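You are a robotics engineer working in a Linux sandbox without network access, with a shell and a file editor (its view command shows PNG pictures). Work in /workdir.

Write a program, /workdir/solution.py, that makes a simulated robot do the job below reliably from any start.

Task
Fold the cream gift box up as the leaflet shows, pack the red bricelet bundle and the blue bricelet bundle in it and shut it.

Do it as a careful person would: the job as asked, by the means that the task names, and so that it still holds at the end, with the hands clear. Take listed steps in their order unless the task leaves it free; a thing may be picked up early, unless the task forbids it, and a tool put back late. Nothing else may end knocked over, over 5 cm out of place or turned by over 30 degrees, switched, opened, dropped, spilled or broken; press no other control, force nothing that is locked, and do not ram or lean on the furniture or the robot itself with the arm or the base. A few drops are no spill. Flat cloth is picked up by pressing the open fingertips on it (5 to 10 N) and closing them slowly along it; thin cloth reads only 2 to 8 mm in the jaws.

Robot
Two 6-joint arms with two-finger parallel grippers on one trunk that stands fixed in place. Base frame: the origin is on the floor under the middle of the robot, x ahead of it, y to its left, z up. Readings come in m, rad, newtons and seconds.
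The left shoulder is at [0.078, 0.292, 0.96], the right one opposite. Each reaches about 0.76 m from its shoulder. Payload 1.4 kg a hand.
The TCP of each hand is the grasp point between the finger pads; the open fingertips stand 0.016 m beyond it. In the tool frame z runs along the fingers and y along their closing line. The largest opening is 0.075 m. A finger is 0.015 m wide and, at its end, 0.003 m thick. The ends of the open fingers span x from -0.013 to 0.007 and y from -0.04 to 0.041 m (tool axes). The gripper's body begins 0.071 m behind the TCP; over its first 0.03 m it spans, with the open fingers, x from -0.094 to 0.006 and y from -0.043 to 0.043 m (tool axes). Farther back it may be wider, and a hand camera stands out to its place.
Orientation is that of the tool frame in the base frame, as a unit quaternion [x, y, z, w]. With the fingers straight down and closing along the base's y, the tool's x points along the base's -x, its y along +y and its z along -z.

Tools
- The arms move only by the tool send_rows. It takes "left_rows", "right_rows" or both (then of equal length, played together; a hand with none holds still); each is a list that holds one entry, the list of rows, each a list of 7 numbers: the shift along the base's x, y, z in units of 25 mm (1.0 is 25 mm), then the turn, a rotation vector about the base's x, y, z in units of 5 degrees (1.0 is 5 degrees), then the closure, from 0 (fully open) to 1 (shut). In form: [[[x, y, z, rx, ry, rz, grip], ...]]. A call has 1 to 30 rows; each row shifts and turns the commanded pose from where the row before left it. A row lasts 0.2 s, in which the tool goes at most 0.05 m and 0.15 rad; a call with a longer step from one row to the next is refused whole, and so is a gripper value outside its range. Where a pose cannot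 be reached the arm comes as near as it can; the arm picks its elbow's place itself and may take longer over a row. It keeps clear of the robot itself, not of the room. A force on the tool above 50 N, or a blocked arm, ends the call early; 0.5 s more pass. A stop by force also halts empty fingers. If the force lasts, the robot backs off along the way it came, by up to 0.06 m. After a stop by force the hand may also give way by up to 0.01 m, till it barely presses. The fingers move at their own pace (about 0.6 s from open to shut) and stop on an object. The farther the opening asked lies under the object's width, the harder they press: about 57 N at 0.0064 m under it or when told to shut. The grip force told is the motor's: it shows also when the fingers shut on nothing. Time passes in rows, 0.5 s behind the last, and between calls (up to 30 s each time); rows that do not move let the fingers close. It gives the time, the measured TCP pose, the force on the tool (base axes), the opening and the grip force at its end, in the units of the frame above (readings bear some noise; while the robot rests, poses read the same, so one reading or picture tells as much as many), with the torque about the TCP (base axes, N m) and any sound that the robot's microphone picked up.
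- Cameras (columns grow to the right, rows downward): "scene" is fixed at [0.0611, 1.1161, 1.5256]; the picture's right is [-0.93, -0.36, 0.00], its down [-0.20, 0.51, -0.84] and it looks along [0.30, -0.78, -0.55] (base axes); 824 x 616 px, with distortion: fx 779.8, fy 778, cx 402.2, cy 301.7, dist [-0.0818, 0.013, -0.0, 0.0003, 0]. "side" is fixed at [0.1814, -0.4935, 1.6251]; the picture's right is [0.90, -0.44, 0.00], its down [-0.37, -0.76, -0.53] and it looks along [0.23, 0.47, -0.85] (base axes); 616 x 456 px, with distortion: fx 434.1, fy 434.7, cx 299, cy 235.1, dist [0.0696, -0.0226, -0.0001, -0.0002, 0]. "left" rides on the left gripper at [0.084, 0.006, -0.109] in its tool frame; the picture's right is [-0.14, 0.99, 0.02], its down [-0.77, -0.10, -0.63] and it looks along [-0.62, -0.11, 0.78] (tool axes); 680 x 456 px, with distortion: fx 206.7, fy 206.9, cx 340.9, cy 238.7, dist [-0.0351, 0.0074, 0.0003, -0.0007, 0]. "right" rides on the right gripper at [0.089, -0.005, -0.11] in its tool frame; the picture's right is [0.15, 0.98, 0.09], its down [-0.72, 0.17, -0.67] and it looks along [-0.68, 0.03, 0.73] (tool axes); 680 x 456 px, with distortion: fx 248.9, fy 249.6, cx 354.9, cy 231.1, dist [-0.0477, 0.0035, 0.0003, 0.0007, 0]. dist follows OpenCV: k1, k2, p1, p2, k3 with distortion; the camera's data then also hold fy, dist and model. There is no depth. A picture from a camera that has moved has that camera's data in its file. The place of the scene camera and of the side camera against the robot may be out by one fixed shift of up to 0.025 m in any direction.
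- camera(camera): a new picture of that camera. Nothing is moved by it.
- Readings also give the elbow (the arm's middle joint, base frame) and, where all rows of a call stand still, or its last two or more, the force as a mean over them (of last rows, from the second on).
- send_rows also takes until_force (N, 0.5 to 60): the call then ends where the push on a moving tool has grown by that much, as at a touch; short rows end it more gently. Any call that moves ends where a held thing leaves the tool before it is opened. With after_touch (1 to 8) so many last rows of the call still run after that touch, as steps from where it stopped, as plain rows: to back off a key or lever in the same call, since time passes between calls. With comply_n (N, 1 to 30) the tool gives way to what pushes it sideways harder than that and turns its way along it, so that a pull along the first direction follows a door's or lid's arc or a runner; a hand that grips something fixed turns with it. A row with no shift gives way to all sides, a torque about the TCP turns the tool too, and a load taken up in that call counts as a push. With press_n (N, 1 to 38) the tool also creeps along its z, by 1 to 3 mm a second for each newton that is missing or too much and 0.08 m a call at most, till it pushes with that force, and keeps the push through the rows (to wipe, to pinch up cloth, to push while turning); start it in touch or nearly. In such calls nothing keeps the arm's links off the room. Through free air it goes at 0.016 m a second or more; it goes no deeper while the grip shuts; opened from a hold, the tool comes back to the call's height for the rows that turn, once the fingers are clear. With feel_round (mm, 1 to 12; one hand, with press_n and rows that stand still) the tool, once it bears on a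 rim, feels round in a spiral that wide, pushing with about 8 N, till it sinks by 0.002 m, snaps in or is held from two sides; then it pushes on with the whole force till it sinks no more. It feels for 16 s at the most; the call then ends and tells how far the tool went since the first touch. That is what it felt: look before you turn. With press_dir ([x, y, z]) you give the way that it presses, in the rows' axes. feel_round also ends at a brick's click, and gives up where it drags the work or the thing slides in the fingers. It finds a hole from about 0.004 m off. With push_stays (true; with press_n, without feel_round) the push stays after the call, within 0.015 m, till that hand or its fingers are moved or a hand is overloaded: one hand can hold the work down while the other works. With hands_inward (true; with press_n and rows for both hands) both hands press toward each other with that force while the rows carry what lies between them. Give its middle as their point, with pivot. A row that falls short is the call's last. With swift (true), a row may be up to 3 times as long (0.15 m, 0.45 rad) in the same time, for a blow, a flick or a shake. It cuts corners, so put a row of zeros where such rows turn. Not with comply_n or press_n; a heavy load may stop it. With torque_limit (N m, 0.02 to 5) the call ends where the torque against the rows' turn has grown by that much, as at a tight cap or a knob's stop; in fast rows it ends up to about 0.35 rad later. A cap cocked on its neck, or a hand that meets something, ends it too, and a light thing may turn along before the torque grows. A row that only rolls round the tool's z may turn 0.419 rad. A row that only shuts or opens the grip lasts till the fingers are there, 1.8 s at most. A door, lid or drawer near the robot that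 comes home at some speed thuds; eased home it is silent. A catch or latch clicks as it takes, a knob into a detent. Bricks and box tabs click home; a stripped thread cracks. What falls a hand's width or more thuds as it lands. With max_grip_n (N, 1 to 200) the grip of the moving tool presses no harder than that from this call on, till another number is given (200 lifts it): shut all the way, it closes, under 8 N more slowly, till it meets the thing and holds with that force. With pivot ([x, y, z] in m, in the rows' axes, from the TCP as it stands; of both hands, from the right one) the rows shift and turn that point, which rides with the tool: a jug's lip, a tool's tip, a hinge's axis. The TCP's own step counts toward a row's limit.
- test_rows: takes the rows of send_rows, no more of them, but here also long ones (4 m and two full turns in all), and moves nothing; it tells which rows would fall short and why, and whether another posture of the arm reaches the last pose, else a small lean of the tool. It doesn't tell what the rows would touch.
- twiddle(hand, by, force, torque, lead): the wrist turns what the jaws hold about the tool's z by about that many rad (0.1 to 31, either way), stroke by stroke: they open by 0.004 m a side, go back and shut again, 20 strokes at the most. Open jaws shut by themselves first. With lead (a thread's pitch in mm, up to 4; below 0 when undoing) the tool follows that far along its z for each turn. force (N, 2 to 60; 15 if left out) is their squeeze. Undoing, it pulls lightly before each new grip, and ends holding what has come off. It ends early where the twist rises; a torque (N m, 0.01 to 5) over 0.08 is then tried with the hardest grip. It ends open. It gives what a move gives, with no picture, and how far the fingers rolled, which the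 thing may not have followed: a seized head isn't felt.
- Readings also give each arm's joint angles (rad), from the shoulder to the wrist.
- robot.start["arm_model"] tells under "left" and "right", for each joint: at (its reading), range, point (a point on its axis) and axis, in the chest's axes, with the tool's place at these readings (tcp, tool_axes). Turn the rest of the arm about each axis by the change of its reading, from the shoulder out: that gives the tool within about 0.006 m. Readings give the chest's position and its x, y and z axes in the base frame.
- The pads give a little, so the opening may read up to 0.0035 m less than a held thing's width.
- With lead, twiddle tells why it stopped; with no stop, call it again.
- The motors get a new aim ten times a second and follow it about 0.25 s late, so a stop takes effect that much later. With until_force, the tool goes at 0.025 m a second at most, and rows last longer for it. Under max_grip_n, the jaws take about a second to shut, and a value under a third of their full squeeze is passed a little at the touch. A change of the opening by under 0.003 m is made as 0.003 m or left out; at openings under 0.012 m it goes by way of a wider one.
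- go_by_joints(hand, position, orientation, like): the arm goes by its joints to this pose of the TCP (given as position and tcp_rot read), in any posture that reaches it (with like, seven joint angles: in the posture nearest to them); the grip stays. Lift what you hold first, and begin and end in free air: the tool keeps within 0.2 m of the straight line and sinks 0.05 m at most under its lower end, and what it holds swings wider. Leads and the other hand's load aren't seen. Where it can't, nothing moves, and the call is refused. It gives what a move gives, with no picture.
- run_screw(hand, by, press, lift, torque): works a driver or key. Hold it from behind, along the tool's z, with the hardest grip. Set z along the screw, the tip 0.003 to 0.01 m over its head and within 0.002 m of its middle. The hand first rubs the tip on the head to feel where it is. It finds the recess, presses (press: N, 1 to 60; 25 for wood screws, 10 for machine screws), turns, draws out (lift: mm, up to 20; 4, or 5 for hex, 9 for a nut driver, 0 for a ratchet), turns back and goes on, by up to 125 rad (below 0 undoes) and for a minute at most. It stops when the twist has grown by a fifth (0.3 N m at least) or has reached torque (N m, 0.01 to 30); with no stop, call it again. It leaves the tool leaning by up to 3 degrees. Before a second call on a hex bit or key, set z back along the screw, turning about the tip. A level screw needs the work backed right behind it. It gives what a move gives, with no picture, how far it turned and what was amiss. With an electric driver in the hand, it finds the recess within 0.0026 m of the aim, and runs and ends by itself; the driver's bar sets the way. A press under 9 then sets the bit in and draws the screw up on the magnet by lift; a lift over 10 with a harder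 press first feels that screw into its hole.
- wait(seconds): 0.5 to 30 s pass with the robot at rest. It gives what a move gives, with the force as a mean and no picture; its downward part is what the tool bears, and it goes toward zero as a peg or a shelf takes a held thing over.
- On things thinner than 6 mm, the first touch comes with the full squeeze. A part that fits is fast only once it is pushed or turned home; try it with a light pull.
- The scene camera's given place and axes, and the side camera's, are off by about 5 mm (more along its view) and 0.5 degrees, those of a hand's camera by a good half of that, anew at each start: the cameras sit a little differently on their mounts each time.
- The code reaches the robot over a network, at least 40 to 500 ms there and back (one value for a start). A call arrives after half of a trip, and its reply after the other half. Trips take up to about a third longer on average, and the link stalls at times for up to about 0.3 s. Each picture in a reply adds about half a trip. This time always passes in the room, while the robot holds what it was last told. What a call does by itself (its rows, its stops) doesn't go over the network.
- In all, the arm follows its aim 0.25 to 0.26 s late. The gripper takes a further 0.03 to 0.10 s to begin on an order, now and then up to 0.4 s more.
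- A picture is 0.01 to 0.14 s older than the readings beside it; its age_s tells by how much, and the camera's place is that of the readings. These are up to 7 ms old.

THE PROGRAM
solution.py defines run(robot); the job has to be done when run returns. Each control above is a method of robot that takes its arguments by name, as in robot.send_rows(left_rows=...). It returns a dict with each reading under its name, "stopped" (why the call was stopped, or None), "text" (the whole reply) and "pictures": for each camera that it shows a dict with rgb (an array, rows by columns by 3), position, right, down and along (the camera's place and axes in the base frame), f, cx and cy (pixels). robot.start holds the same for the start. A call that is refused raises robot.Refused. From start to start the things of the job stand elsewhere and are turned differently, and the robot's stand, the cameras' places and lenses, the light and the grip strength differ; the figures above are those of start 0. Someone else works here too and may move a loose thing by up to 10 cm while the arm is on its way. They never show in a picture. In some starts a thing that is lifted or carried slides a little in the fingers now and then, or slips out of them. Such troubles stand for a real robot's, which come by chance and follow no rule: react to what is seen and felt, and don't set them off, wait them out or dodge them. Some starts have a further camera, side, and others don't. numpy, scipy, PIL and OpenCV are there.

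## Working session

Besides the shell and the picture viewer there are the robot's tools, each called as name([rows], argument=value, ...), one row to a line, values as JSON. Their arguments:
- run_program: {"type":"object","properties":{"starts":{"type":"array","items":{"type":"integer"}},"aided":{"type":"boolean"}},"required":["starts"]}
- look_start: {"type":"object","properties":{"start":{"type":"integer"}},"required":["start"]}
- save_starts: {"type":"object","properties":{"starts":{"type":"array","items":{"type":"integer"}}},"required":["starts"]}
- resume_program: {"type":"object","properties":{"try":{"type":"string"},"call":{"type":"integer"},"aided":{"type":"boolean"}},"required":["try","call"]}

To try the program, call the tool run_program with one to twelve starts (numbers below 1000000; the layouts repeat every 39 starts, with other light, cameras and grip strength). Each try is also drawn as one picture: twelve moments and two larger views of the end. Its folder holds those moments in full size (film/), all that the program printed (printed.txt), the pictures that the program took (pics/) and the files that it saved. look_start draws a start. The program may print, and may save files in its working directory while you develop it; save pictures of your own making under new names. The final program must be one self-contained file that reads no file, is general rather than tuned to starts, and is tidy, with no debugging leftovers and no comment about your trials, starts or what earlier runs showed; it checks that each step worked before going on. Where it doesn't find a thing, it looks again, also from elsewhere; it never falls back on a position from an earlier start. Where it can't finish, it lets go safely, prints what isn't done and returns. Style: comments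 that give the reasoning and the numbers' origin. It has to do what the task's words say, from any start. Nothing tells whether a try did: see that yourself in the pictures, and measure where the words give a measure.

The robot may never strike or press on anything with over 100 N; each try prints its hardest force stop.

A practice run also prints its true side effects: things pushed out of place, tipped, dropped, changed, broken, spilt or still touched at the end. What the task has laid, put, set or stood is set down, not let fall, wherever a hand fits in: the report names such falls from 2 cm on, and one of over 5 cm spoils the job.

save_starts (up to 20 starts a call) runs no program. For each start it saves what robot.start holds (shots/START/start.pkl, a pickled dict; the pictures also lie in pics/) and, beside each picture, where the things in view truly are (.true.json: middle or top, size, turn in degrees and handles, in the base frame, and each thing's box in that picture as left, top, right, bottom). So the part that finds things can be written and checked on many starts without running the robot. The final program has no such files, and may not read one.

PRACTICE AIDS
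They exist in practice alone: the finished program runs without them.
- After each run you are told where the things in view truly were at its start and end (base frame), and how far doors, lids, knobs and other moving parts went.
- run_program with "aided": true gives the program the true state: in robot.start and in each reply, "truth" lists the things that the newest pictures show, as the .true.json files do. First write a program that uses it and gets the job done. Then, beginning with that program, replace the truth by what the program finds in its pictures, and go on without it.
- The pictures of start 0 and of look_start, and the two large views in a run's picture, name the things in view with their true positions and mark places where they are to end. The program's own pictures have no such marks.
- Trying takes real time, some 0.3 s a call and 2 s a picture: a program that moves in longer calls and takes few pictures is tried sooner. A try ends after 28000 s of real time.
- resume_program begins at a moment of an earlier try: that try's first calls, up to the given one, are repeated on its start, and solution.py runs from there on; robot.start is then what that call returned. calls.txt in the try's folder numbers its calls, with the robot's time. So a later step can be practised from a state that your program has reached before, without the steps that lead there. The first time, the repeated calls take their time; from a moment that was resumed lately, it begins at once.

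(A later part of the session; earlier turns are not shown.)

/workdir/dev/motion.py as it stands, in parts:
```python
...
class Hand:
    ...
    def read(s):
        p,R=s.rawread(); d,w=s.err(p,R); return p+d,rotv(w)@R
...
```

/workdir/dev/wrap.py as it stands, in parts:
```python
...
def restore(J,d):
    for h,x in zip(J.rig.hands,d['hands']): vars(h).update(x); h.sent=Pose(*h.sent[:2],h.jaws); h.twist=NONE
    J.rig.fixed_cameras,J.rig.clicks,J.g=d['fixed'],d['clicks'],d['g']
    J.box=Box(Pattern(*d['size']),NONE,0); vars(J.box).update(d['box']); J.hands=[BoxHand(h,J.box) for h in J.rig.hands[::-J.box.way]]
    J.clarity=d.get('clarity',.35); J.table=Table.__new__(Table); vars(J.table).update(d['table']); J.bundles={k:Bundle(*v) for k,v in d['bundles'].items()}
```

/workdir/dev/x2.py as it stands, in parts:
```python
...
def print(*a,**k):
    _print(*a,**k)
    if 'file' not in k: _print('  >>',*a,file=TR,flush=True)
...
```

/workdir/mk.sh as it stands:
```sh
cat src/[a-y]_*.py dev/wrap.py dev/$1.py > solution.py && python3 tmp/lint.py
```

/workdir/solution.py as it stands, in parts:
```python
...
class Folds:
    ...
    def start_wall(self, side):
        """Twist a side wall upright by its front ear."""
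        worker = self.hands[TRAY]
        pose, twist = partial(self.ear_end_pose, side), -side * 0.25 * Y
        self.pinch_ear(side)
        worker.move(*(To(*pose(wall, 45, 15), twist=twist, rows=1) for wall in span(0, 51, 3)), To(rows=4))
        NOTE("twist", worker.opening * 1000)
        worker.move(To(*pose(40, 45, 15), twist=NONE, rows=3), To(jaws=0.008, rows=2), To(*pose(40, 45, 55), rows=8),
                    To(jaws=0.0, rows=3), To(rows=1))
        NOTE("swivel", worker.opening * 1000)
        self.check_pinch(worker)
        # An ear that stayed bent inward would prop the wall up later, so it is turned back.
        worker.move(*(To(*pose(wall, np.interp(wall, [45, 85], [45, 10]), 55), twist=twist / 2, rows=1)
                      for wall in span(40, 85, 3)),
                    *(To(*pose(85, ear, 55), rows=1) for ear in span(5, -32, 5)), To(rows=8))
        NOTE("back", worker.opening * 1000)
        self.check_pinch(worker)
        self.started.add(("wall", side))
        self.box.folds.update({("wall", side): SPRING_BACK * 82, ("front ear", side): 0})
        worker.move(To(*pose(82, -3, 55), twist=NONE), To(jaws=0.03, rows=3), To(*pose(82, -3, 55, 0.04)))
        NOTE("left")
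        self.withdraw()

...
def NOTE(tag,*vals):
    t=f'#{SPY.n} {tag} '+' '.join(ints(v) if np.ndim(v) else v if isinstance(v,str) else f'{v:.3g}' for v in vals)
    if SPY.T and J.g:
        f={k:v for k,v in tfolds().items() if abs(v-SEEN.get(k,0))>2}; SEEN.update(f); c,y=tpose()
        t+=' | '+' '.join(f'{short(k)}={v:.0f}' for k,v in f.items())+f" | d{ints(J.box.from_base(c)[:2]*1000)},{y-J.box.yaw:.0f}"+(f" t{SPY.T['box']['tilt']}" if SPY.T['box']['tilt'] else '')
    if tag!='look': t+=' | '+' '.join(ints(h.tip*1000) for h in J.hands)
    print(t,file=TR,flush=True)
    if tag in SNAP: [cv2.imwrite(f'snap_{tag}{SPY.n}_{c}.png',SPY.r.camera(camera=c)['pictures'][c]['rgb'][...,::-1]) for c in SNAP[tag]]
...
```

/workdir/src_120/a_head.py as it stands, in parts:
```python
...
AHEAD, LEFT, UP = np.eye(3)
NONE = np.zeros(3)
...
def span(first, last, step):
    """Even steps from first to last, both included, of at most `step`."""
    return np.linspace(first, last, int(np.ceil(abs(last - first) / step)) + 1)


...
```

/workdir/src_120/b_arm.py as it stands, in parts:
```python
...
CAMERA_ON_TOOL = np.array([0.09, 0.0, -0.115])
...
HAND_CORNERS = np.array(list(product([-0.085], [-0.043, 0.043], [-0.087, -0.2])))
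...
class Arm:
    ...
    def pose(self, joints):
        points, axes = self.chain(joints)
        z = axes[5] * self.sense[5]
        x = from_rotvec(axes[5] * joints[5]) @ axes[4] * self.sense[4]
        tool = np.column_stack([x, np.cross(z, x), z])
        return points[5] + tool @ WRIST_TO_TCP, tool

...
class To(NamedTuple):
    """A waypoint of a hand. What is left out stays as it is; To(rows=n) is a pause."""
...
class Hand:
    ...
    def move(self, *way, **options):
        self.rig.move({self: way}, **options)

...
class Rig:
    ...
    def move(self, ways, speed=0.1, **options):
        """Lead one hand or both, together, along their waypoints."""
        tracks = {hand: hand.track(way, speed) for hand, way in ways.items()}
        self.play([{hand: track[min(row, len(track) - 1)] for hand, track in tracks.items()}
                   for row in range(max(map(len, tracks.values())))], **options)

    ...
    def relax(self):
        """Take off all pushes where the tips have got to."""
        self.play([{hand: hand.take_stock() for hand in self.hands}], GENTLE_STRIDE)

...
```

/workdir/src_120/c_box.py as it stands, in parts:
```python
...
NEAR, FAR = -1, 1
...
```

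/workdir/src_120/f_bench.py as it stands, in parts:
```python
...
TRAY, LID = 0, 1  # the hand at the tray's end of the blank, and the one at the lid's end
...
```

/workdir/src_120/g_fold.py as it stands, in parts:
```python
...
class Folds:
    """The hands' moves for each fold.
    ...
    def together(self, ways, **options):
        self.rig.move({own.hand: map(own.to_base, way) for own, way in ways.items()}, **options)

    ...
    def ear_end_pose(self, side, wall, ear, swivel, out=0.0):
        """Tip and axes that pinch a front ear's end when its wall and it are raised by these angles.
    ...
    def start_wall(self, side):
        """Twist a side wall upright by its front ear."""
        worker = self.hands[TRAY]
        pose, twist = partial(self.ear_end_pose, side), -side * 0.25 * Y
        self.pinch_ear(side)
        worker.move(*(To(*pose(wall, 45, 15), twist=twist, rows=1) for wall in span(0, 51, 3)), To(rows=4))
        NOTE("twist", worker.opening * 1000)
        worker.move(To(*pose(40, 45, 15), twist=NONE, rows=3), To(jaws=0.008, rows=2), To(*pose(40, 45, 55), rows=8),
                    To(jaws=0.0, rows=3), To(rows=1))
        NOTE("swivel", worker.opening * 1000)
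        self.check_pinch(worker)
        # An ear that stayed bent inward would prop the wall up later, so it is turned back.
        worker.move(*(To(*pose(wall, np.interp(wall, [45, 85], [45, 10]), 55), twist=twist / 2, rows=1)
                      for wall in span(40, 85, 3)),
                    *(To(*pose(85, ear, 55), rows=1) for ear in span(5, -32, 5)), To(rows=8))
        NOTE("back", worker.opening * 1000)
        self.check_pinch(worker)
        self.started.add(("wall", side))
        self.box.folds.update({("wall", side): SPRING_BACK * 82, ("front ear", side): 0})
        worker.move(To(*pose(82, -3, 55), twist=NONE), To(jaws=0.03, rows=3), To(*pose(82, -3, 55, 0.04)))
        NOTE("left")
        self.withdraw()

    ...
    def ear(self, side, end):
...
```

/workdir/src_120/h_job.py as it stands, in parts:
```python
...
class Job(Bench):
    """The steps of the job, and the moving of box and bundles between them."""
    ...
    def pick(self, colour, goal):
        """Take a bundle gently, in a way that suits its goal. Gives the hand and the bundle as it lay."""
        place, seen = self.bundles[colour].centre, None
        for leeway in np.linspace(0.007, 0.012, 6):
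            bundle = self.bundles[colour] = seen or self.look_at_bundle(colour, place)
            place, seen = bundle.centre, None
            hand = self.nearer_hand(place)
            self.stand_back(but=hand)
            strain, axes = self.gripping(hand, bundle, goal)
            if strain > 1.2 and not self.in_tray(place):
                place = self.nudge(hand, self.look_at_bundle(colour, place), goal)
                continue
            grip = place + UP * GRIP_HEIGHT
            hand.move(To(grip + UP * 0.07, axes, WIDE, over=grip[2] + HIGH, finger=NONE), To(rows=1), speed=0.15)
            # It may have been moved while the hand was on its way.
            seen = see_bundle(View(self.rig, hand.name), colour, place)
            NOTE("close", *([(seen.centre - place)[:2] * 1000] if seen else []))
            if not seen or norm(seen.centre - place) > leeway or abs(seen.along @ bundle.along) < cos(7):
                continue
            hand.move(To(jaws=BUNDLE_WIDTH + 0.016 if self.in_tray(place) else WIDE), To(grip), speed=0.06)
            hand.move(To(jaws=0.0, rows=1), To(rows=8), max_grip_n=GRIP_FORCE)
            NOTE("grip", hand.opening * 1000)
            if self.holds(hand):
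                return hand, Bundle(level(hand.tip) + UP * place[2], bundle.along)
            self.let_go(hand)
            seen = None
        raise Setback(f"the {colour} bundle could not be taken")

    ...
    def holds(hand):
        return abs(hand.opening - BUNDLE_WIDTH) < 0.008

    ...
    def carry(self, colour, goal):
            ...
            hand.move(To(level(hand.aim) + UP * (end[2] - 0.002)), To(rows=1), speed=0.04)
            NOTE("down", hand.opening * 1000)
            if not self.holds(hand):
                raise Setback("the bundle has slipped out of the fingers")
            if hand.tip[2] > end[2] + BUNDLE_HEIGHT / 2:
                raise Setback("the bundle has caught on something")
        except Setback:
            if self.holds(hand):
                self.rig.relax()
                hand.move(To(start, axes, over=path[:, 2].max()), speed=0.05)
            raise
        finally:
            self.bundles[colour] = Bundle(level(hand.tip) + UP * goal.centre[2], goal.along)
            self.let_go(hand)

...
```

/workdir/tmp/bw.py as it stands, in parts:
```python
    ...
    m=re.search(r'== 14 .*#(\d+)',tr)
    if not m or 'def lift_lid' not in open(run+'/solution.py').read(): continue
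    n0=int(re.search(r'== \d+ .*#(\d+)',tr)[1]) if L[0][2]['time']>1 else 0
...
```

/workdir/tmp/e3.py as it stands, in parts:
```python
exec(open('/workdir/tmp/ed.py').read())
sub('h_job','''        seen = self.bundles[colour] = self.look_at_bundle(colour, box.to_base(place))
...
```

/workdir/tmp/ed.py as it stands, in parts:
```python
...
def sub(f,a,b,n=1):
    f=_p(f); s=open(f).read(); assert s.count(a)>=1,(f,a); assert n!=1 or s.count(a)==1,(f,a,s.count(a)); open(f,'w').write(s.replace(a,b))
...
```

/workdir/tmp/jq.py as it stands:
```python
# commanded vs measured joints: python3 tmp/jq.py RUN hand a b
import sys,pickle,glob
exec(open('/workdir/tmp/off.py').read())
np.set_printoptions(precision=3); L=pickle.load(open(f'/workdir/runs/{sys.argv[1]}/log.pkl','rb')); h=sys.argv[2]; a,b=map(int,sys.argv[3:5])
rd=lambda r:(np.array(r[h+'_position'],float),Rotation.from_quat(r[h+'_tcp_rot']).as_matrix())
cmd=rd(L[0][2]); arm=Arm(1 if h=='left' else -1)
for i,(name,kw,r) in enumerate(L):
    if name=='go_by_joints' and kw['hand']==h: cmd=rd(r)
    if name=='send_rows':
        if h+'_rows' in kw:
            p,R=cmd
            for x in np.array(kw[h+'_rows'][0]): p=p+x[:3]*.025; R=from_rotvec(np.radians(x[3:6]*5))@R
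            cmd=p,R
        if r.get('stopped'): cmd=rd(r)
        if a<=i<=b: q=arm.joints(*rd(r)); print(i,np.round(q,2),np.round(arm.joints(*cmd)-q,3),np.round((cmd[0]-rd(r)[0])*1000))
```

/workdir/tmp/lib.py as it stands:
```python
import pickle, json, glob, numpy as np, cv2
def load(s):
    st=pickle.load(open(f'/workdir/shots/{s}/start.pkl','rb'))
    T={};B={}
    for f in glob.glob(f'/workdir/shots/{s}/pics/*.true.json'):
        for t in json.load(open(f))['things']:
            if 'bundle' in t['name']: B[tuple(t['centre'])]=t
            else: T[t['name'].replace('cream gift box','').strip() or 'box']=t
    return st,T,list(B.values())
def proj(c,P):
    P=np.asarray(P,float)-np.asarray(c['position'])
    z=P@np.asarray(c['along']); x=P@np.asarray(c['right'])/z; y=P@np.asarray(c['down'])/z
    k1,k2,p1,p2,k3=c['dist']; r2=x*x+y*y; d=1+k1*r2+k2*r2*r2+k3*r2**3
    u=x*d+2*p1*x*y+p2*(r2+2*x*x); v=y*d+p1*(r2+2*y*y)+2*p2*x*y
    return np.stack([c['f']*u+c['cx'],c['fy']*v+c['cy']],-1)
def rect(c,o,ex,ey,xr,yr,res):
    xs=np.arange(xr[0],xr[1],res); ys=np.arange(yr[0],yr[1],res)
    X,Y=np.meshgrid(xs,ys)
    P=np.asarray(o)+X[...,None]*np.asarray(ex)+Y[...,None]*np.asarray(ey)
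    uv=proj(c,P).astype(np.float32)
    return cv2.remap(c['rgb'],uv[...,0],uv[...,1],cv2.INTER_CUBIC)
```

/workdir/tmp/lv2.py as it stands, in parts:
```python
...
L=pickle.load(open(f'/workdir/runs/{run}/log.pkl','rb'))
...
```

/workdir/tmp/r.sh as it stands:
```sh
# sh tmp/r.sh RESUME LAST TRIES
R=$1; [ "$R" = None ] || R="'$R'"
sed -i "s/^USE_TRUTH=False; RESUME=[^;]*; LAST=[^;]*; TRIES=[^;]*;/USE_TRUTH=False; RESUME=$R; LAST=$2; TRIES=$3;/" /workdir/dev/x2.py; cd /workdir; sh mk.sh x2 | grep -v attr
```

```bash
cd /workdir && for s in 51 54 49 56; do sed -n '/== 2/,/== 3/p' runs/120_start$s/trace.txt | grep -vE "led|close|grip|above|aside" | tail -10 | cut -c1-110; grep "== [23] " runs/120_start$s/trace.txt; done
```

```text
#194 scoop 34 0.951 | fFE=31 | d1,-1,-0 | 98,-127,26 26,24,-1
#196 before  | fFE=11 | d1,-1,-0 | 104,-155,4 26,25,-1
#197 pinch 2 | fFE=45 | d1,-1,-0 | 101,-105,21 26,25,-1
#198 twist 2 | fW=51 | d1,-2,-0 | 77,-105,26 26,24,-1
#199 swivel 2.7 | fW=20 fFE=55 | d11,-17,15 | 109,-98,35 31,19,-1
#201 back 2 | back=4 fW=95 fFE=-10 fBE=-3 | d17,-20,19 t4 | 139,-113,18 34,18,2
#202 left  | back=0 fW=52 fFE=17 | d17,-18,19 | 93,-147,41 34,19,-1
#213 moved 0,0 |  | d2,0,0 | -35,-510,168 -1,392,202
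#213 look q0.34 390,39,13 fW~48 nW~92 fFE~15 fBE~0 |  | d2,0,0
== 3 the far side wall up #213
== 2 the far side wall off the table #173
== 3 the far side wall up #213
#164 down  |  | d-1,0,-0 | 112,-168,-5 32,23,-5
#166 scoop 40.4 0.952 | fFE=36 | d-1,0,1 | 110,-133,34 33,21,-4
#168 before  | fFE=14 | d-1,0,1 | 116,-168,7 31,23,-6
#169 pinch 2.1 | fFE=44 | d-1,0,-0 | 112,-117,28 31,23,-6
#170 twist 2.1 | fW=51 | d-1,0,-0 | 81,-116,35 31,23,-6
#171 swivel 2.1 | fW=28 fFE=51 | d2,-11,12 | 97,-117,41 30,22,-5
#173 back 2.5 | front=-4 back=2 fW=83 fFE=8 | d3,-11,13 t2 | 120,-137,11 30,22,-3
#174 left  | front=0 back=0 fW=41 fFE=25 | d3,-10,13 | 102,-161,46 31,22,-6
#182 look q0.34 372,27,8 fW~40 nW~92 fFE~25 fBE~0 |  | d0,1,0
== 3 the far side wall up #182
== 2 the far side wall off the table #148
== 3 the far side wall up #182
#178 down  |  | d1,-2,-0 | 93,-155,-5 19,24,-3
#180 scoop 27.6 0.996 | fFE=25 | d1,-2,-0 | 91,-133,19 21,21,-1
#182 before  | fFE=7 | d1,-2,-0 | 97,-155,3 19,23,-3
#183 pinch 2.1 | fFE=45 | d1,-2,1 | 96,-109,18 19,23,-3
#184 twist 2.1 | fW=51 | d1,-3,-0 | 73,-108,26 18,22,-3
#185 swivel 2.2 | fW=25 fFE=53 | d5,-12,12 | 92,-106,32 19,19,-3
#187 back 2.1 | fW=93 fFE=-16 | d7,-14,15 t2 | 119,-117,13 21,19,-1
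#188 left  | fW=51 fFE=15 | d7,-13,15 | 84,-149,43 20,20,-3
#195 look q0.35 384,8,8 fW~50 nW~92 fFE~5 fBE~-5 |  | d3,-1,1
== 3 the far side wall up #195
== 2 the far side wall off the table #163
== 3 the far side wall up #195
#212 scoop 35.4 0.942 | fFE=31 | d2,1,-0 | 92,-127,27 21,23,0
#214 before  | fFE=11 | d2,1,-0 | 98,-156,6 19,24,-2
#215 pinch 2 | fFE=44 | d2,0,-0 | 94,-107,20 19,24,-2
#216 twist 2 | fW=50 | d1,-1,1 | 70,-107,25 19,22,-1
#217 swivel 2.5 | fW=27 fFE=52 | d11,-8,-7 | 76,-113,29 25,17,0
#219 back 4 | front=-7 back=2 fW=88 fFE=-5 | d13,-11,-9 t2 | 110,-129,2 26,16,2
#220 left  | front=1 back=0 fW=48 fFE=13 | d8,-6,-5 | 86,-149,42 24,19,0
#231 moved 0,0 |  | d3,1,-1 | 80,-519,166 -96,384,208
#231 look q0.37 391,-35,0 fW~46 nW~92 fFE~15 fBE~0 |  | d3,1,-1
== 3 the far side wall up #231
== 2 the far side wall off the table #192
== 3 the far side wall up #231
```

```bash
cd /workdir && python3 tmp/lv2.py 120_start51 196 202 | cut -c1-150; python3 tmp/jq.py 120_start51 right 196 202; python3 tmp/jq.py 119_start32 right $(grep -A12 "== 2 " runs/119_start32/trace.txt | grep -m1 pinch | sed -E 's/#([0-9]+).*/\1/' | awk '{print $1-1, $1+5}'); cat > tmp/sw.py <<'E'
import sys,pickle
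exec(open('/workdir/tmp/off.py').read()); exec(open('/workdir/dev/wrap.py').read())
run='120_start51'; L=pickle.load(open(f'/workdir/runs/{run}/log.pkl','rb'))
class R: start=L[0][2]
J=Job(R); restore(J,pickle.load(open(f'/workdir/runs/{run}/state2.pkl','rb'))); F=Folds(J)
np.set_printoptions(precision=2)
for side in (FAR,NEAR):
  for p in ((0,45,15),(51,45,15),(40,45,15),(40,45,35),(40,45,55),(30,45,15),(30,45,55),(85,10,55),(85,-32,55),(85,-45,55),(55,-3,55)):
    tip,ax=F.ear_end_pose(side,*p); print(side,p,(tip*1000).round(),'z',ax[:,2],'x',ax[:,0],'body',((tip+HAND_CORNERS@ax.T)[:,2].min()*1000).round(),'cam',((tip+ax@(CAMERA_ON_TOOL-[0,0,.016]))*1000).round())
E
python3 tmp/sw.py
```

```text
#196 t465 box 0,0,0 |r 103,-154,4 103,-118,39 w50 F-9,-1,3 |l 25,26,-1 w0 F-3,3,28 | lfe=-42 lbe=-42 ls=90 rfe=11 
#197 t468 box 0,0,0 |r 100,-104,21 w2 F8,3,0 |l 25,26,-1 w0 F-3,2,28 | rfe=45 
#198 t473 box 0,-1,0 |r 76,-103,26 w2 F5,4,-6 |l 25,26,-1 w0 F-2,2,26 | rs=51 
#199 t477 box 9,-16,15 |r 75,-104,35 w3 F5,2,0 |l 29,29,-1 w0 F-3,1,25 | rs=20 rfe=55 
#200 t484 box 16,-20,19 t4 |r 85,-127,19 w2 F-4,-3,-1 |l 28,31,2 w0 F-3,2,27 | bw=4 rbe=-3 rs=95 rfe=-10 
#201 t485 box 16,-20,19 t4 |r 85,-127,18 w2 F-5,-3,0 |l 28,31,2 w0 F-3,2,26 |  
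#202 t488 box 16,-18,19 |r 31,-147,41 2,-139,45 w30 F-2,0,-3 |l 29,30,-1 w0 F-1,3,25 | bw=0 rs=52 rfe=17 
196 [0.19 1.04 1.28 0.77 0.79 0.19] [-0.006  0.012 -0.009  0.013 -0.015 -0.011] [-1. -2. -2.]
197 [0.25 1.05 1.27 0.7  0.79 0.28] [-0.009 -0.024  0.006  0.035 -0.003 -0.013] [-2. -5. 10.]
198 [ 0.4   0.58  2.31 -0.66  1.17  0.23] [-0.005 -0.036  0.02  -0.02  -0.012 -0.03 ] [ 2. -1. 13.]
199 [ 0.35  1.08  0.98  0.99  1.01 -0.08] [ 0.016  0.013  0.024  0.12  -0.    -0.1  ] [-35.  -9.  -8.]
200 [ 0.3   1.13  0.94  1.16  0.79 -1.82] [ 0.036  0.014  0.008  0.088  0.051 -0.004] [-29.   0. -11.]
201 [ 0.3   1.13  0.94  1.16  0.79 -1.82] [ 0.035  0.014  0.007  0.089  0.051 -0.004] [-29.   0. -10.]
202 [ 0.29  0.69  1.67  0.64  0.86 -1.18] [-0.004 -0.023 -0.005  0.009 -0.008 -0.009] [ 4.  1. 11.]
166 [0.14 1.07 1.24 0.81 0.76 0.17] [-0.006  0.017 -0.013  0.016 -0.009 -0.007] [-1. -2. -3.]
167 [0.2  1.09 1.23 0.75 0.77 0.25] [-0.01  -0.029  0.021  0.014 -0.01  -0.001] [-2. -4. 10.]
168 [ 0.32  0.61  2.3  -0.66  1.09  0.21] [-0.004 -0.038  0.021 -0.029 -0.009 -0.025] [ 3. -0. 14.]
169 [ 0.31  1.11  1.01  1.12  1.01 -0.16] [ 0.007  0.009 -0.009 -0.014 -0.008 -0.025] [ 3.  4. -3.]
170 [ 0.28  1.16  0.98  1.24  0.87 -1.82] [ 0.007 -0.001 -0.012  0.015 -0.031 -0.016] [-1.  8.  6.]
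171 [ 0.28  1.16  0.98  1.24  0.87 -1.82] [ 0.007 -0.001 -0.012  0.015 -0.031 -0.016] [-1.  8.  6.]
172 [ 0.24  0.71  1.66  0.67  0.85 -1.2 ] [-0.011 -0.02  -0.003  0.009 -0.017 -0.011] [ 4. -1. 10.]
1 (0, 45, 15) [  99. -107.   26.] z [-0.16  0.7  -0.7 ] x [-0.99 -0.11  0.11] body 47.0 cam [  31. -208.  127.]
1 (51, 45, 15) [  72. -107.   30.] z [ 0.44  0.7  -0.56] x [-0.71 -0.11 -0.7 ] body 119.0 cam [ -50. -208.   41.]
1 (40, 45, 15) [  78. -107.   31.] z [ 0.33  0.7  -0.64] x [-0.83 -0.11 -0.55] body 110.0 cam [ -39. -208.   65.]
1 (40, 45, 35) [  75. -108.   30.] z [ 0.03  0.62 -0.79] x [-0.89 -0.34 -0.3 ] body 100.0 cam [  -8. -220.  106.]
1 (40, 45, 55) [  72. -109.   29.] z [-0.28  0.46 -0.84] x [-0.85 -0.53 -0.01] body 80.0 cam [  33. -218.  138.]
1 (30, 45, 15) [  84. -107.   31.] z [ 0.21  0.7  -0.68] x [-0.91 -0.11 -0.4 ] body 98.0 cam [ -26. -208.   85.]
1 (30, 45, 55) [  77. -109.   30.] z [-0.42  0.46 -0.78] x [-0.83 -0.53  0.13] body 60.0 cam [  57. -218.  145.]
1 (85, 10, 55) [  75. -120.   13.] z [ 0.05  0.65 -0.76] x [-0.19 -0.74 -0.64] body 130.0 cam [  52. -272.   55.]
1 (85, -32, 55) [ 103. -115.   10.] z [-0.41  0.56 -0.72] x [ 0.34 -0.64 -0.69] body 128.0 cam [ 188. -245.   43.]
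1 (85, -45, 55) [ 110. -109.   10.] z [-0.53  0.46 -0.71] x [ 0.47 -0.53 -0.7 ] body 128.0 cam [ 222. -218.   40.]
1 (55, -3, 55) [  90. -121.    9.] z [-0.46  0.66 -0.6 ] x [-0.34 -0.75 -0.56] body 84.0 cam [ 119. -275.   37.]
-1 (0, 45, 15) [ -97. -107.   26.] z [ 0.36  0.66 -0.66] x [-0.93  0.25 -0.25] body 75.0 cam [-228. -171.   90.]
-1 (51, 45, 15) [ -71. -107.   29.] z [-0.29  0.66 -0.69] x [-0.78  0.25  0.57] body 22.0 cam [-104. -171.  171.]
-1 (40, 45, 15) [ -76. -107.   30.] z [-0.15  0.66 -0.74] x [-0.88  0.25  0.41] body 37.0 cam [-136. -171.  163.]
-1 (40, 45, 35) [ -73. -109.   29.] z [ 0.16  0.53 -0.83] x [-0.88  0.46  0.13] body 67.0 cam [-173. -137.  150.]
-1 (40, 45, 55) [ -70. -111.   29.] z [ 0.45  0.34 -0.82] x [-0.77  0.62 -0.16] body 92.0 cam [-199. -100.  123.]
-1 (30, 45, 15) [ -82. -107.   31.] z [-0.02  0.66 -0.75] x [-0.94  0.25  0.25] body 49.0 cam [-163. -171.  151.]
-1 (30, 45, 55) [ -76. -111.   31.] z [ 0.59  0.34 -0.73] x [-0.73  0.62 -0.29] body 93.0 cam [-218. -100.  101.]
-1 (85, 10, 55) [ -75. -122.   12.] z [-0.01  0.48 -0.88] x [-0.19  0.86  0.47] body 44.0 cam [ -91. -107.  169.]
-1 (85, -32, 55) [-104. -116.    9.] z [ 0.33  0.41 -0.85] x [0.42 0.74 0.52] body 35.0 cam [-109. -104.  167.]
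-1 (85, -45, 55) [-111. -111.    8.] z [ 0.42  0.34 -0.84] x [0.57 0.62 0.54] body 33.0 cam [-114. -100.  167.]
-1 (55, -3, 55) [ -89. -123.    8.] z [ 0.52  0.48 -0.7 ] x [-0.24  0.87  0.42] body 8.0 cam [-179. -107.  138.]
```

```bash
cd /workdir && cat > tmp/e4.py <<'E'
exec(open('/workdir/tmp/ed.py').read())
sub('g_fold','''        worker.move(To(*pose(40, 45, 15), twist=NONE, rows=3), To(jaws=0.008, rows=2), To(*pose(40, 45, 55), rows=8),
                    To(jaws=0.0, rows=3), To(rows=1))
''','''        # Slowly: the swivel takes large turns of elbow and wrist, and a lagging wrist drags the blank round.
        worker.move(To(*pose(40, 45, 15), twist=NONE, rows=5), To(jaws=0.008, rows=1), To(rows=3),
                    *(To(*pose(40, 45, swivel), rows=1) for swivel in span(15, 55, 1.5)), To(rows=3),
                    To(jaws=0.0, rows=3), To(rows=1))
''')
sub('g_fold','''        worker.move(To(*pose(82, -3, 55), twist=NONE), To(jaws=0.03, rows=3), To(*pose(82, -3, 55, 0.04)))
''','''        # The wall springs back with a jolt, which would add to a hard push of the other hand.
        self.together({worker: [To(*pose(82, -3, 55), twist=NONE, rows=7), To(jaws=0.03, rows=3),
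                                To(*pose(82, -3, 55, 0.04))],
                       holder: [To(push=-UP * 10)]})
''')
sub('g_fold','''        """Twist a side wall upright by its front ear."""
        worker = self.hands[TRAY]
''','''        """Twist a side wall upright by its front ear, with a fresh grip halfway."""
        worker, holder = self.hands
''')
sub('h_job','''            if self.holds(hand):
                self.rig.relax()
''','''            self.rig.relax()
            if self.holds(hand):
''')
E
python3 tmp/e4.py; sh tmp/r.sh 120_start51 4 3; grep -n "Slowly" src/g_fold.py
```

```text
244:        # Slowly: the swivel takes large turns of elbow and wrist, and a lagging wrist drags the blank round.
```

resume_program(try="120_start51", call=173, aided=true)

```text
start 51: the program ran to its end; ended at 680 s after 110 calls; force stops 0; side effects: none; picture: runs/121_start51/film.png
truly, at the start (base frame, m): cream gift box middle [0.456, 0.023, 0.75], turned 4.0 degrees; bricelet bundle middle [0.434, 0.487, 0.761], turned 99.0 degrees; cream gift box inside top [0.456, 0.024, 0.752], turned 4.0 degrees; bricelet bundle middle [0.65, -0.177, 0.761], turned -147.0 degrees; cream gift box lid flap middle [0.434, 0.328, 0.75], turned to 0.0 degrees (shut 90.0, open 0.0); cream gift box left lid wing middle [0.347, 0.227, 0.75], turned to 0.0 degrees (shut 90.0, open 0.0); cream gift box lid middle [0.441, 0.231, 0.75], turned to 0.0 degrees (shut 90.0, open 0.0); cream gift box left front ear middle [0.361, -0.094, 0.75], turned to -0.0 degrees (shut 90.0, open 0.0); cream gift box inner wall middle [0.468, -0.136, 0.75], turned to 0.0 degrees (shut 90.0, open 0.0); cream gift box wall top middle [0.466, -0.11, 0.75], turned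 to -0.0 degrees (shut 90.0, open 0.0); cream gift box front wall middle [0.464, -0.084, 0.75], turned to -0.0 degrees (shut 90.0, open 0.0); cream gift box left back ear middle [0.345, 0.121, 0.75], turned to 0.0 degrees (shut 90.0, open 0.0)
truly, at the end (base frame, m): cream gift box middle [0.4, -0.187, 0.75], turned -3.0 degrees; bricelet bundle middle [0.434, 0.487, 0.761], turned 99.0 degrees; cream gift box inside top [0.4, -0.186, 0.752], turned -3.0 degrees; bricelet bundle middle [0.501, -0.474, 0.761], turned -163.0 degrees; cream gift box lid middle [0.413, 0.021, 0.75], turned to 0.0 degrees (shut 90.0, open 0.0); cream gift box front wall middle [0.394, -0.294, 0.75], turned to 0.0 degrees (shut 90.0, open 0.0); cream gift box wall top middle [0.392, -0.32, 0.75], turned to 0.0 degrees (shut 90.0, open 0.0); cream gift box left front ear middle [0.294, -0.284, 0.773], turned to -41.4 degrees (shut 90.0, open 0.0); cream gift box right front ear middle [0.493, -0.295, 0.774], turned to -42.2 degrees (shut 90.0, open 0.0); cream gift box inner wall middle [0.391, -0.346, 0.75], turned to 0.0 degrees (shut 90.0, open 0.0); cream gift box left side middle [0.32, -0.182, 0.773], turned to 89.9 degrees (shut 90.0, open 0.0); cream gift box right side middle [0.479, -0.192, 0.773], turned to 93.3 degrees (shut 90.0, open 0.0); cream gift box left lid wing middle [0.319, 0.03, 0.75], turned to 0.1 degrees (shut 90.0, open 0.0); cream gift box back wall middle [0.407, -0.08, 0.75], turned to -0.0 degrees (shut 90.0, open 0.0); cream gift box right lid wing middle [0.506, 0.019, 0.75], turned to 0.1 degrees (shut 90.0, open 0.0); cream gift box lid flap middle [0.418, 0.119, 0.75], turned to 0.0 degrees (shut 90.0, open 0.0)
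truly, parts that move: cream gift box lid flap turns from 90 (shut) to 0 (open) degrees: 0 at the start, 0 to 0 on the way, 0 at the end; cream gift box left lid wing turns from 90 (shut) to 0 (open) degrees: 0 at the start, 0 to 0.1 on the way, 0.1 at the end; cream gift box lid turns from 90 (shut) to 0 (open) degrees: 0 at the start, -0.1 to 0.2 on the way, 0 at the end; cream gift box left front ear turns from 90 (shut) to 0 (open) degrees: -0 at the start, -77.8 to 49.9 on the way, -41.4 at the end; cream gift box inner wall turns from 90 (shut) to 0 (open) degrees: 0 at the start, 0 to 0 on the way, 0 at the end; cream gift box wall top turns from 90 (shut) to 0 (open) degrees: -0 at the start, -0 to 0.1 on the way, 0 at the end; cream gift box front wall turns from 90 (shut) to 0 (open) degrees: -0 at the start, -1.5 to 0.9 on the way, 0 at the end; cream gift box left back ear turns from 90 (shut) to 0 (open) degrees: 0 at the start, -77.5 to 0 on the way, -41.5 at the end
the far side wall off the table: the jaws closed to 7.5 mm
STOP at 4
```

```bash
cd /workdir; grep -vE "crank|moved" runs/121_start51/trace.txt | cut -c1-120
```

```text
== 2 the far side wall off the table #173
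#177 led -2,0,-1 0 | nW=90 nFE=-42 nBE=-42 | d-89,16,-9 | -192,-455,200 -170,29,30
#188 look q0.34 375,59,-6 |  | d1,-1,0
#192 down  |  | d2,-1,0 | 101,-153,-5 27,25,-1
#194 scoop 36.7 0.963 | fFE=34 | d2,-1,0 | 99,-126,29 27,24,0
#196 before  | fFE=12 | d2,-1,0 | 104,-154,4 27,25,-1
#197 pinch 2 | fFE=44 | d2,-1,0 | 100,-104,20 27,25,-1
#198 twist 2 | fW=51 | d1,-2,-1 | 76,-104,25 27,24,-1
#200 swivel 7.5 | fW=18 fFE=52 | d5,-6,4 | 86,-110,32 30,22,-1
  >> the far side wall off the table: the jaws closed to 7.5 mm
#213 look q0.35 373,66,4 fW~22 nW~92 fFE~25 fBE~5 |  | d1,-1,-0
#217 led -2,1,-1 0 |  | d2,-8,-9 | -103,-479,198 -78,7,30
#228 look q0.35 374,59,-5 |  | d1,-1,-0
#232 before  |  | d2,-2,-0 | 104,-154,0 29,25,-1
#233 pinch 2.5 | fW=12 fFE=43 | d3,0,-3 | 98,-105,19 32,24,-1
#234 twist 2.2 | fW=63 fFE=37 | d6,0,-7 | 74,-108,25 36,23,-1
#236 swivel 2.2 | fW=39 fFE=44 | d9,-3,-4 | 80,-114,31 38,22,-1
#238 back 2 | fW=83 fFE=-35 | d9,-3,-4 | 103,-120,16 38,22,-1
#239 left  | fW=46 fFE=3 | d9,-3,-4 | 93,-147,39 40,20,2
#250 look q0.36 382,57,-10 fW~48 nW~90 fFE~0 fBE~-5 |  | d1,-1,0
== 3 the far side wall up #250
#253 led 2,1,-3 0 |  | d59,-233,6 | -22,-239,28 -142,345,200
#261 look q0.33 400,-182,-4 |  | d1,-1,1
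#265 down  |  | d3,-3,1 | 130,-11,-3 -47,27,-12
#274 pressed 166 0.706 | fW=161 fFE=-78 fBE=-78 | d4,-3,1 | 47,-11,5 -41,28,-9
#283 look q0.31 402,-186,-4 fW~96 nW~90 fFE~-40 fBE~-45 | fW=93 fFE=-42 fBE=-42 | d0,1,1
  >> STOP at 4
```

```bash
cd /workdir && sh tmp/r.sh 120_start51 3 1 && python3 - <<'E'
s=open('solution.py').read()
a=s.index("        worker.move(To(*pose(40, 45, 15), twist=NONE, rows=5)"); b=s.index('        NOTE("swivel"')
s=s[:a]+'''        worker.move(To(*pose(40, 45, 15), twist=NONE, rows=5)); NOTE("a", worker.opening*1000)
        worker.move(To(jaws=0.008, rows=1), To(rows=3)); NOTE("b", worker.opening*1000)
        for k in (15,25,35,45):
            worker.move(*(To(*pose(40, 45, swivel), rows=1) for swivel in span(k, k+10, 1.5))); NOTE("c", worker.opening*1000)
        NOTE("d")
        worker.move(To(jaws=0.0, rows=3), To(rows=1)); NOTE("e", worker.opening*1000)
        worker.move(To(rows=4)); NOTE("f", worker.opening*1000)
        raise SystemExit('x')
'''+s[b:]
s=s.replace("SNAP={}","SNAP={'d':['right']}")
open('solution.py','w').write(s)
E
```

```text
(no output)
```

resume_program(try="120_start51", call=173, aided=true)

```text
start 51: the program ran to its end; ended at 517 s after 41 calls; force stops 0; side effects: none; picture: runs/122_start51/film.png
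truly, at the start (base frame, m): cream gift box middle [0.456, 0.023, 0.75], turned 4.0 degrees; bricelet bundle middle [0.434, 0.487, 0.761], turned 99.0 degrees; cream gift box inside top [0.456, 0.024, 0.752], turned 4.0 degrees; bricelet bundle middle [0.65, -0.177, 0.761], turned -147.0 degrees; cream gift box lid flap middle [0.434, 0.328, 0.75], turned to 0.0 degrees (shut 90.0, open 0.0); cream gift box left lid wing middle [0.347, 0.227, 0.75], turned to 0.0 degrees (shut 90.0, open 0.0); cream gift box lid middle [0.441, 0.231, 0.75], turned to 0.0 degrees (shut 90.0, open 0.0); cream gift box left front ear middle [0.361, -0.094, 0.75], turned to -0.0 degrees (shut 90.0, open 0.0); cream gift box inner wall middle [0.468, -0.136, 0.75], turned to 0.0 degrees (shut 90.0, open 0.0); cream gift box wall top middle [0.466, -0.11, 0.75], turned to -0.0 degrees (shut 90.0, open 0.0); cream gift box front wall middle [0.464, -0.084, 0.75], turned to -0.0 degrees (shut 90.0, open 0.0); cream gift box left back ear middle [0.345, 0.121, 0.75], turned to 0.0 degrees (shut 90.0, open 0.0)
truly, at the end (base frame, m): cream gift box middle [0.378, 0.053, 0.75], turned -1.0 degrees; bricelet bundle middle [0.434, 0.487, 0.761], turned 99.0 degrees; cream gift box inside top [0.378, 0.054, 0.752], turned -1.0 degrees; bricelet bundle middle [0.501, -0.474, 0.761], turned -163.0 degrees; cream gift box lid flap middle [0.384, 0.359, 0.75], turned to 0.0 degrees (shut 90.0, open 0.0); cream gift box left lid wing middle [0.288, 0.266, 0.75], turned to 0.0 degrees (shut 90.0, open 0.0); cream gift box lid middle [0.382, 0.262, 0.75], turned to -0.0 degrees (shut 90.0, open 0.0); cream gift box right lid wing middle [0.475, 0.263, 0.75], turned to 0.0 degrees (shut 90.0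, open 0.0); cream gift box left back ear middle [0.282, 0.155, 0.773], turned to -41.7 degrees (shut 90.0, open 0.0); cream gift box back wall middle [0.38, 0.16, 0.75], turned to 0.0 degrees (shut 90.0, open 0.0); cream gift box right back ear middle [0.475, 0.157, 0.767], turned to -0.9 degrees (shut 90.0, open 0.0); cream gift box left side middle [0.297, 0.054, 0.773], turned to 89.6 degrees (shut 90.0, open 0.0); cream gift box inner wall middle [0.375, -0.106, 0.751], turned to -0.1 degrees (shut 90.0, open 0.0); cream gift box wall top middle [0.375, -0.08, 0.751], turned to 0.4 degrees (shut 90.0, open 0.0); cream gift box right front ear middle [0.47, -0.059, 0.769], turned to 2.6 degrees (shut 90.0, open 0.0)
truly, parts that move: cream gift box lid flap turns from 90 (shut) to 0 (open) degrees: 0 at the start, 0 to 0 on the way, 0 at the end; cream gift box left lid wing turns from 90 (shut) to 0 (open) degrees: 0 at the start, 0 to 0 on the way, 0 at the end; cream gift box lid turns from 90 (shut) to 0 (open) degrees: 0 at the start, -0.1 to 0.1 on the way, -0 at the end; cream gift box left front ear turns from 90 (shut) to 0 (open) degrees: -0 at the start, -41.9 to -0 on the way, -41.7 at the end; cream gift box inner wall turns from 90 (shut) to 0 (open) degrees: 0 at the start, -0.1 to 0 on the way, -0.1 at the end; cream gift box wall top turns from 90 (shut) to 0 (open) degrees: -0 at the start, -0 to 0.4 on the way, 0.4 at the end; cream gift box front wall turns from 90 (shut) to 0 (open) degrees: -0 at the start, -1.2 to 0.1 on the way, 0.1 at the end; cream gift box left back ear turns from 90 (shut) to 0 (open) degrees: 0 at the start, -41.8 to 0 on the way, -41.7 at the end
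STOP at 3
```

```bash
cd /workdir && grep -vE "crank|moved" runs/122_start51/trace.txt | cut -c1-120 | tail -12
```

```text
#177 led -1,0,0 0 | nW=90 nFE=-42 nBE=-42 | d-88,16,-9 t1 | -191,-456,200 -169,29,30
#188 look q0.33 376,59,-6 |  | d0,-1,0
#192 down  |  | d1,-2,0 | 101,-154,-5 28,26,-1
#194 scoop 35.2 0.968 | fFE=32 | d1,-2,0 | 99,-127,28 28,25,0
#196 before  | fFE=11 | d1,-2,0 | 104,-154,5 28,26,-1
#197 pinch 2 | fFE=45 | d1,-2,0 | 101,-105,21 28,26,-1
#198 twist 2 | fW=52 | d1,-2,0 | 77,-104,26 28,25,-1
#200 swivel 2.5 | fW=30 fFE=50 | d9,-7,6 | 82,-110,31 33,23,-1
#202 back 2 | fW=92 fFE=-22 | d13,-10,9 t1 | 127,-118,5 35,22,0
#203 left  | fW=50 fFE=3 | d7,-4,4 | 94,-146,41 33,22,2
#214 look q0.34 380,55,-2 fW~44 nW~94 fFE~0 fBE~0 |  | d3,0,1
  >> STOP at 3
```

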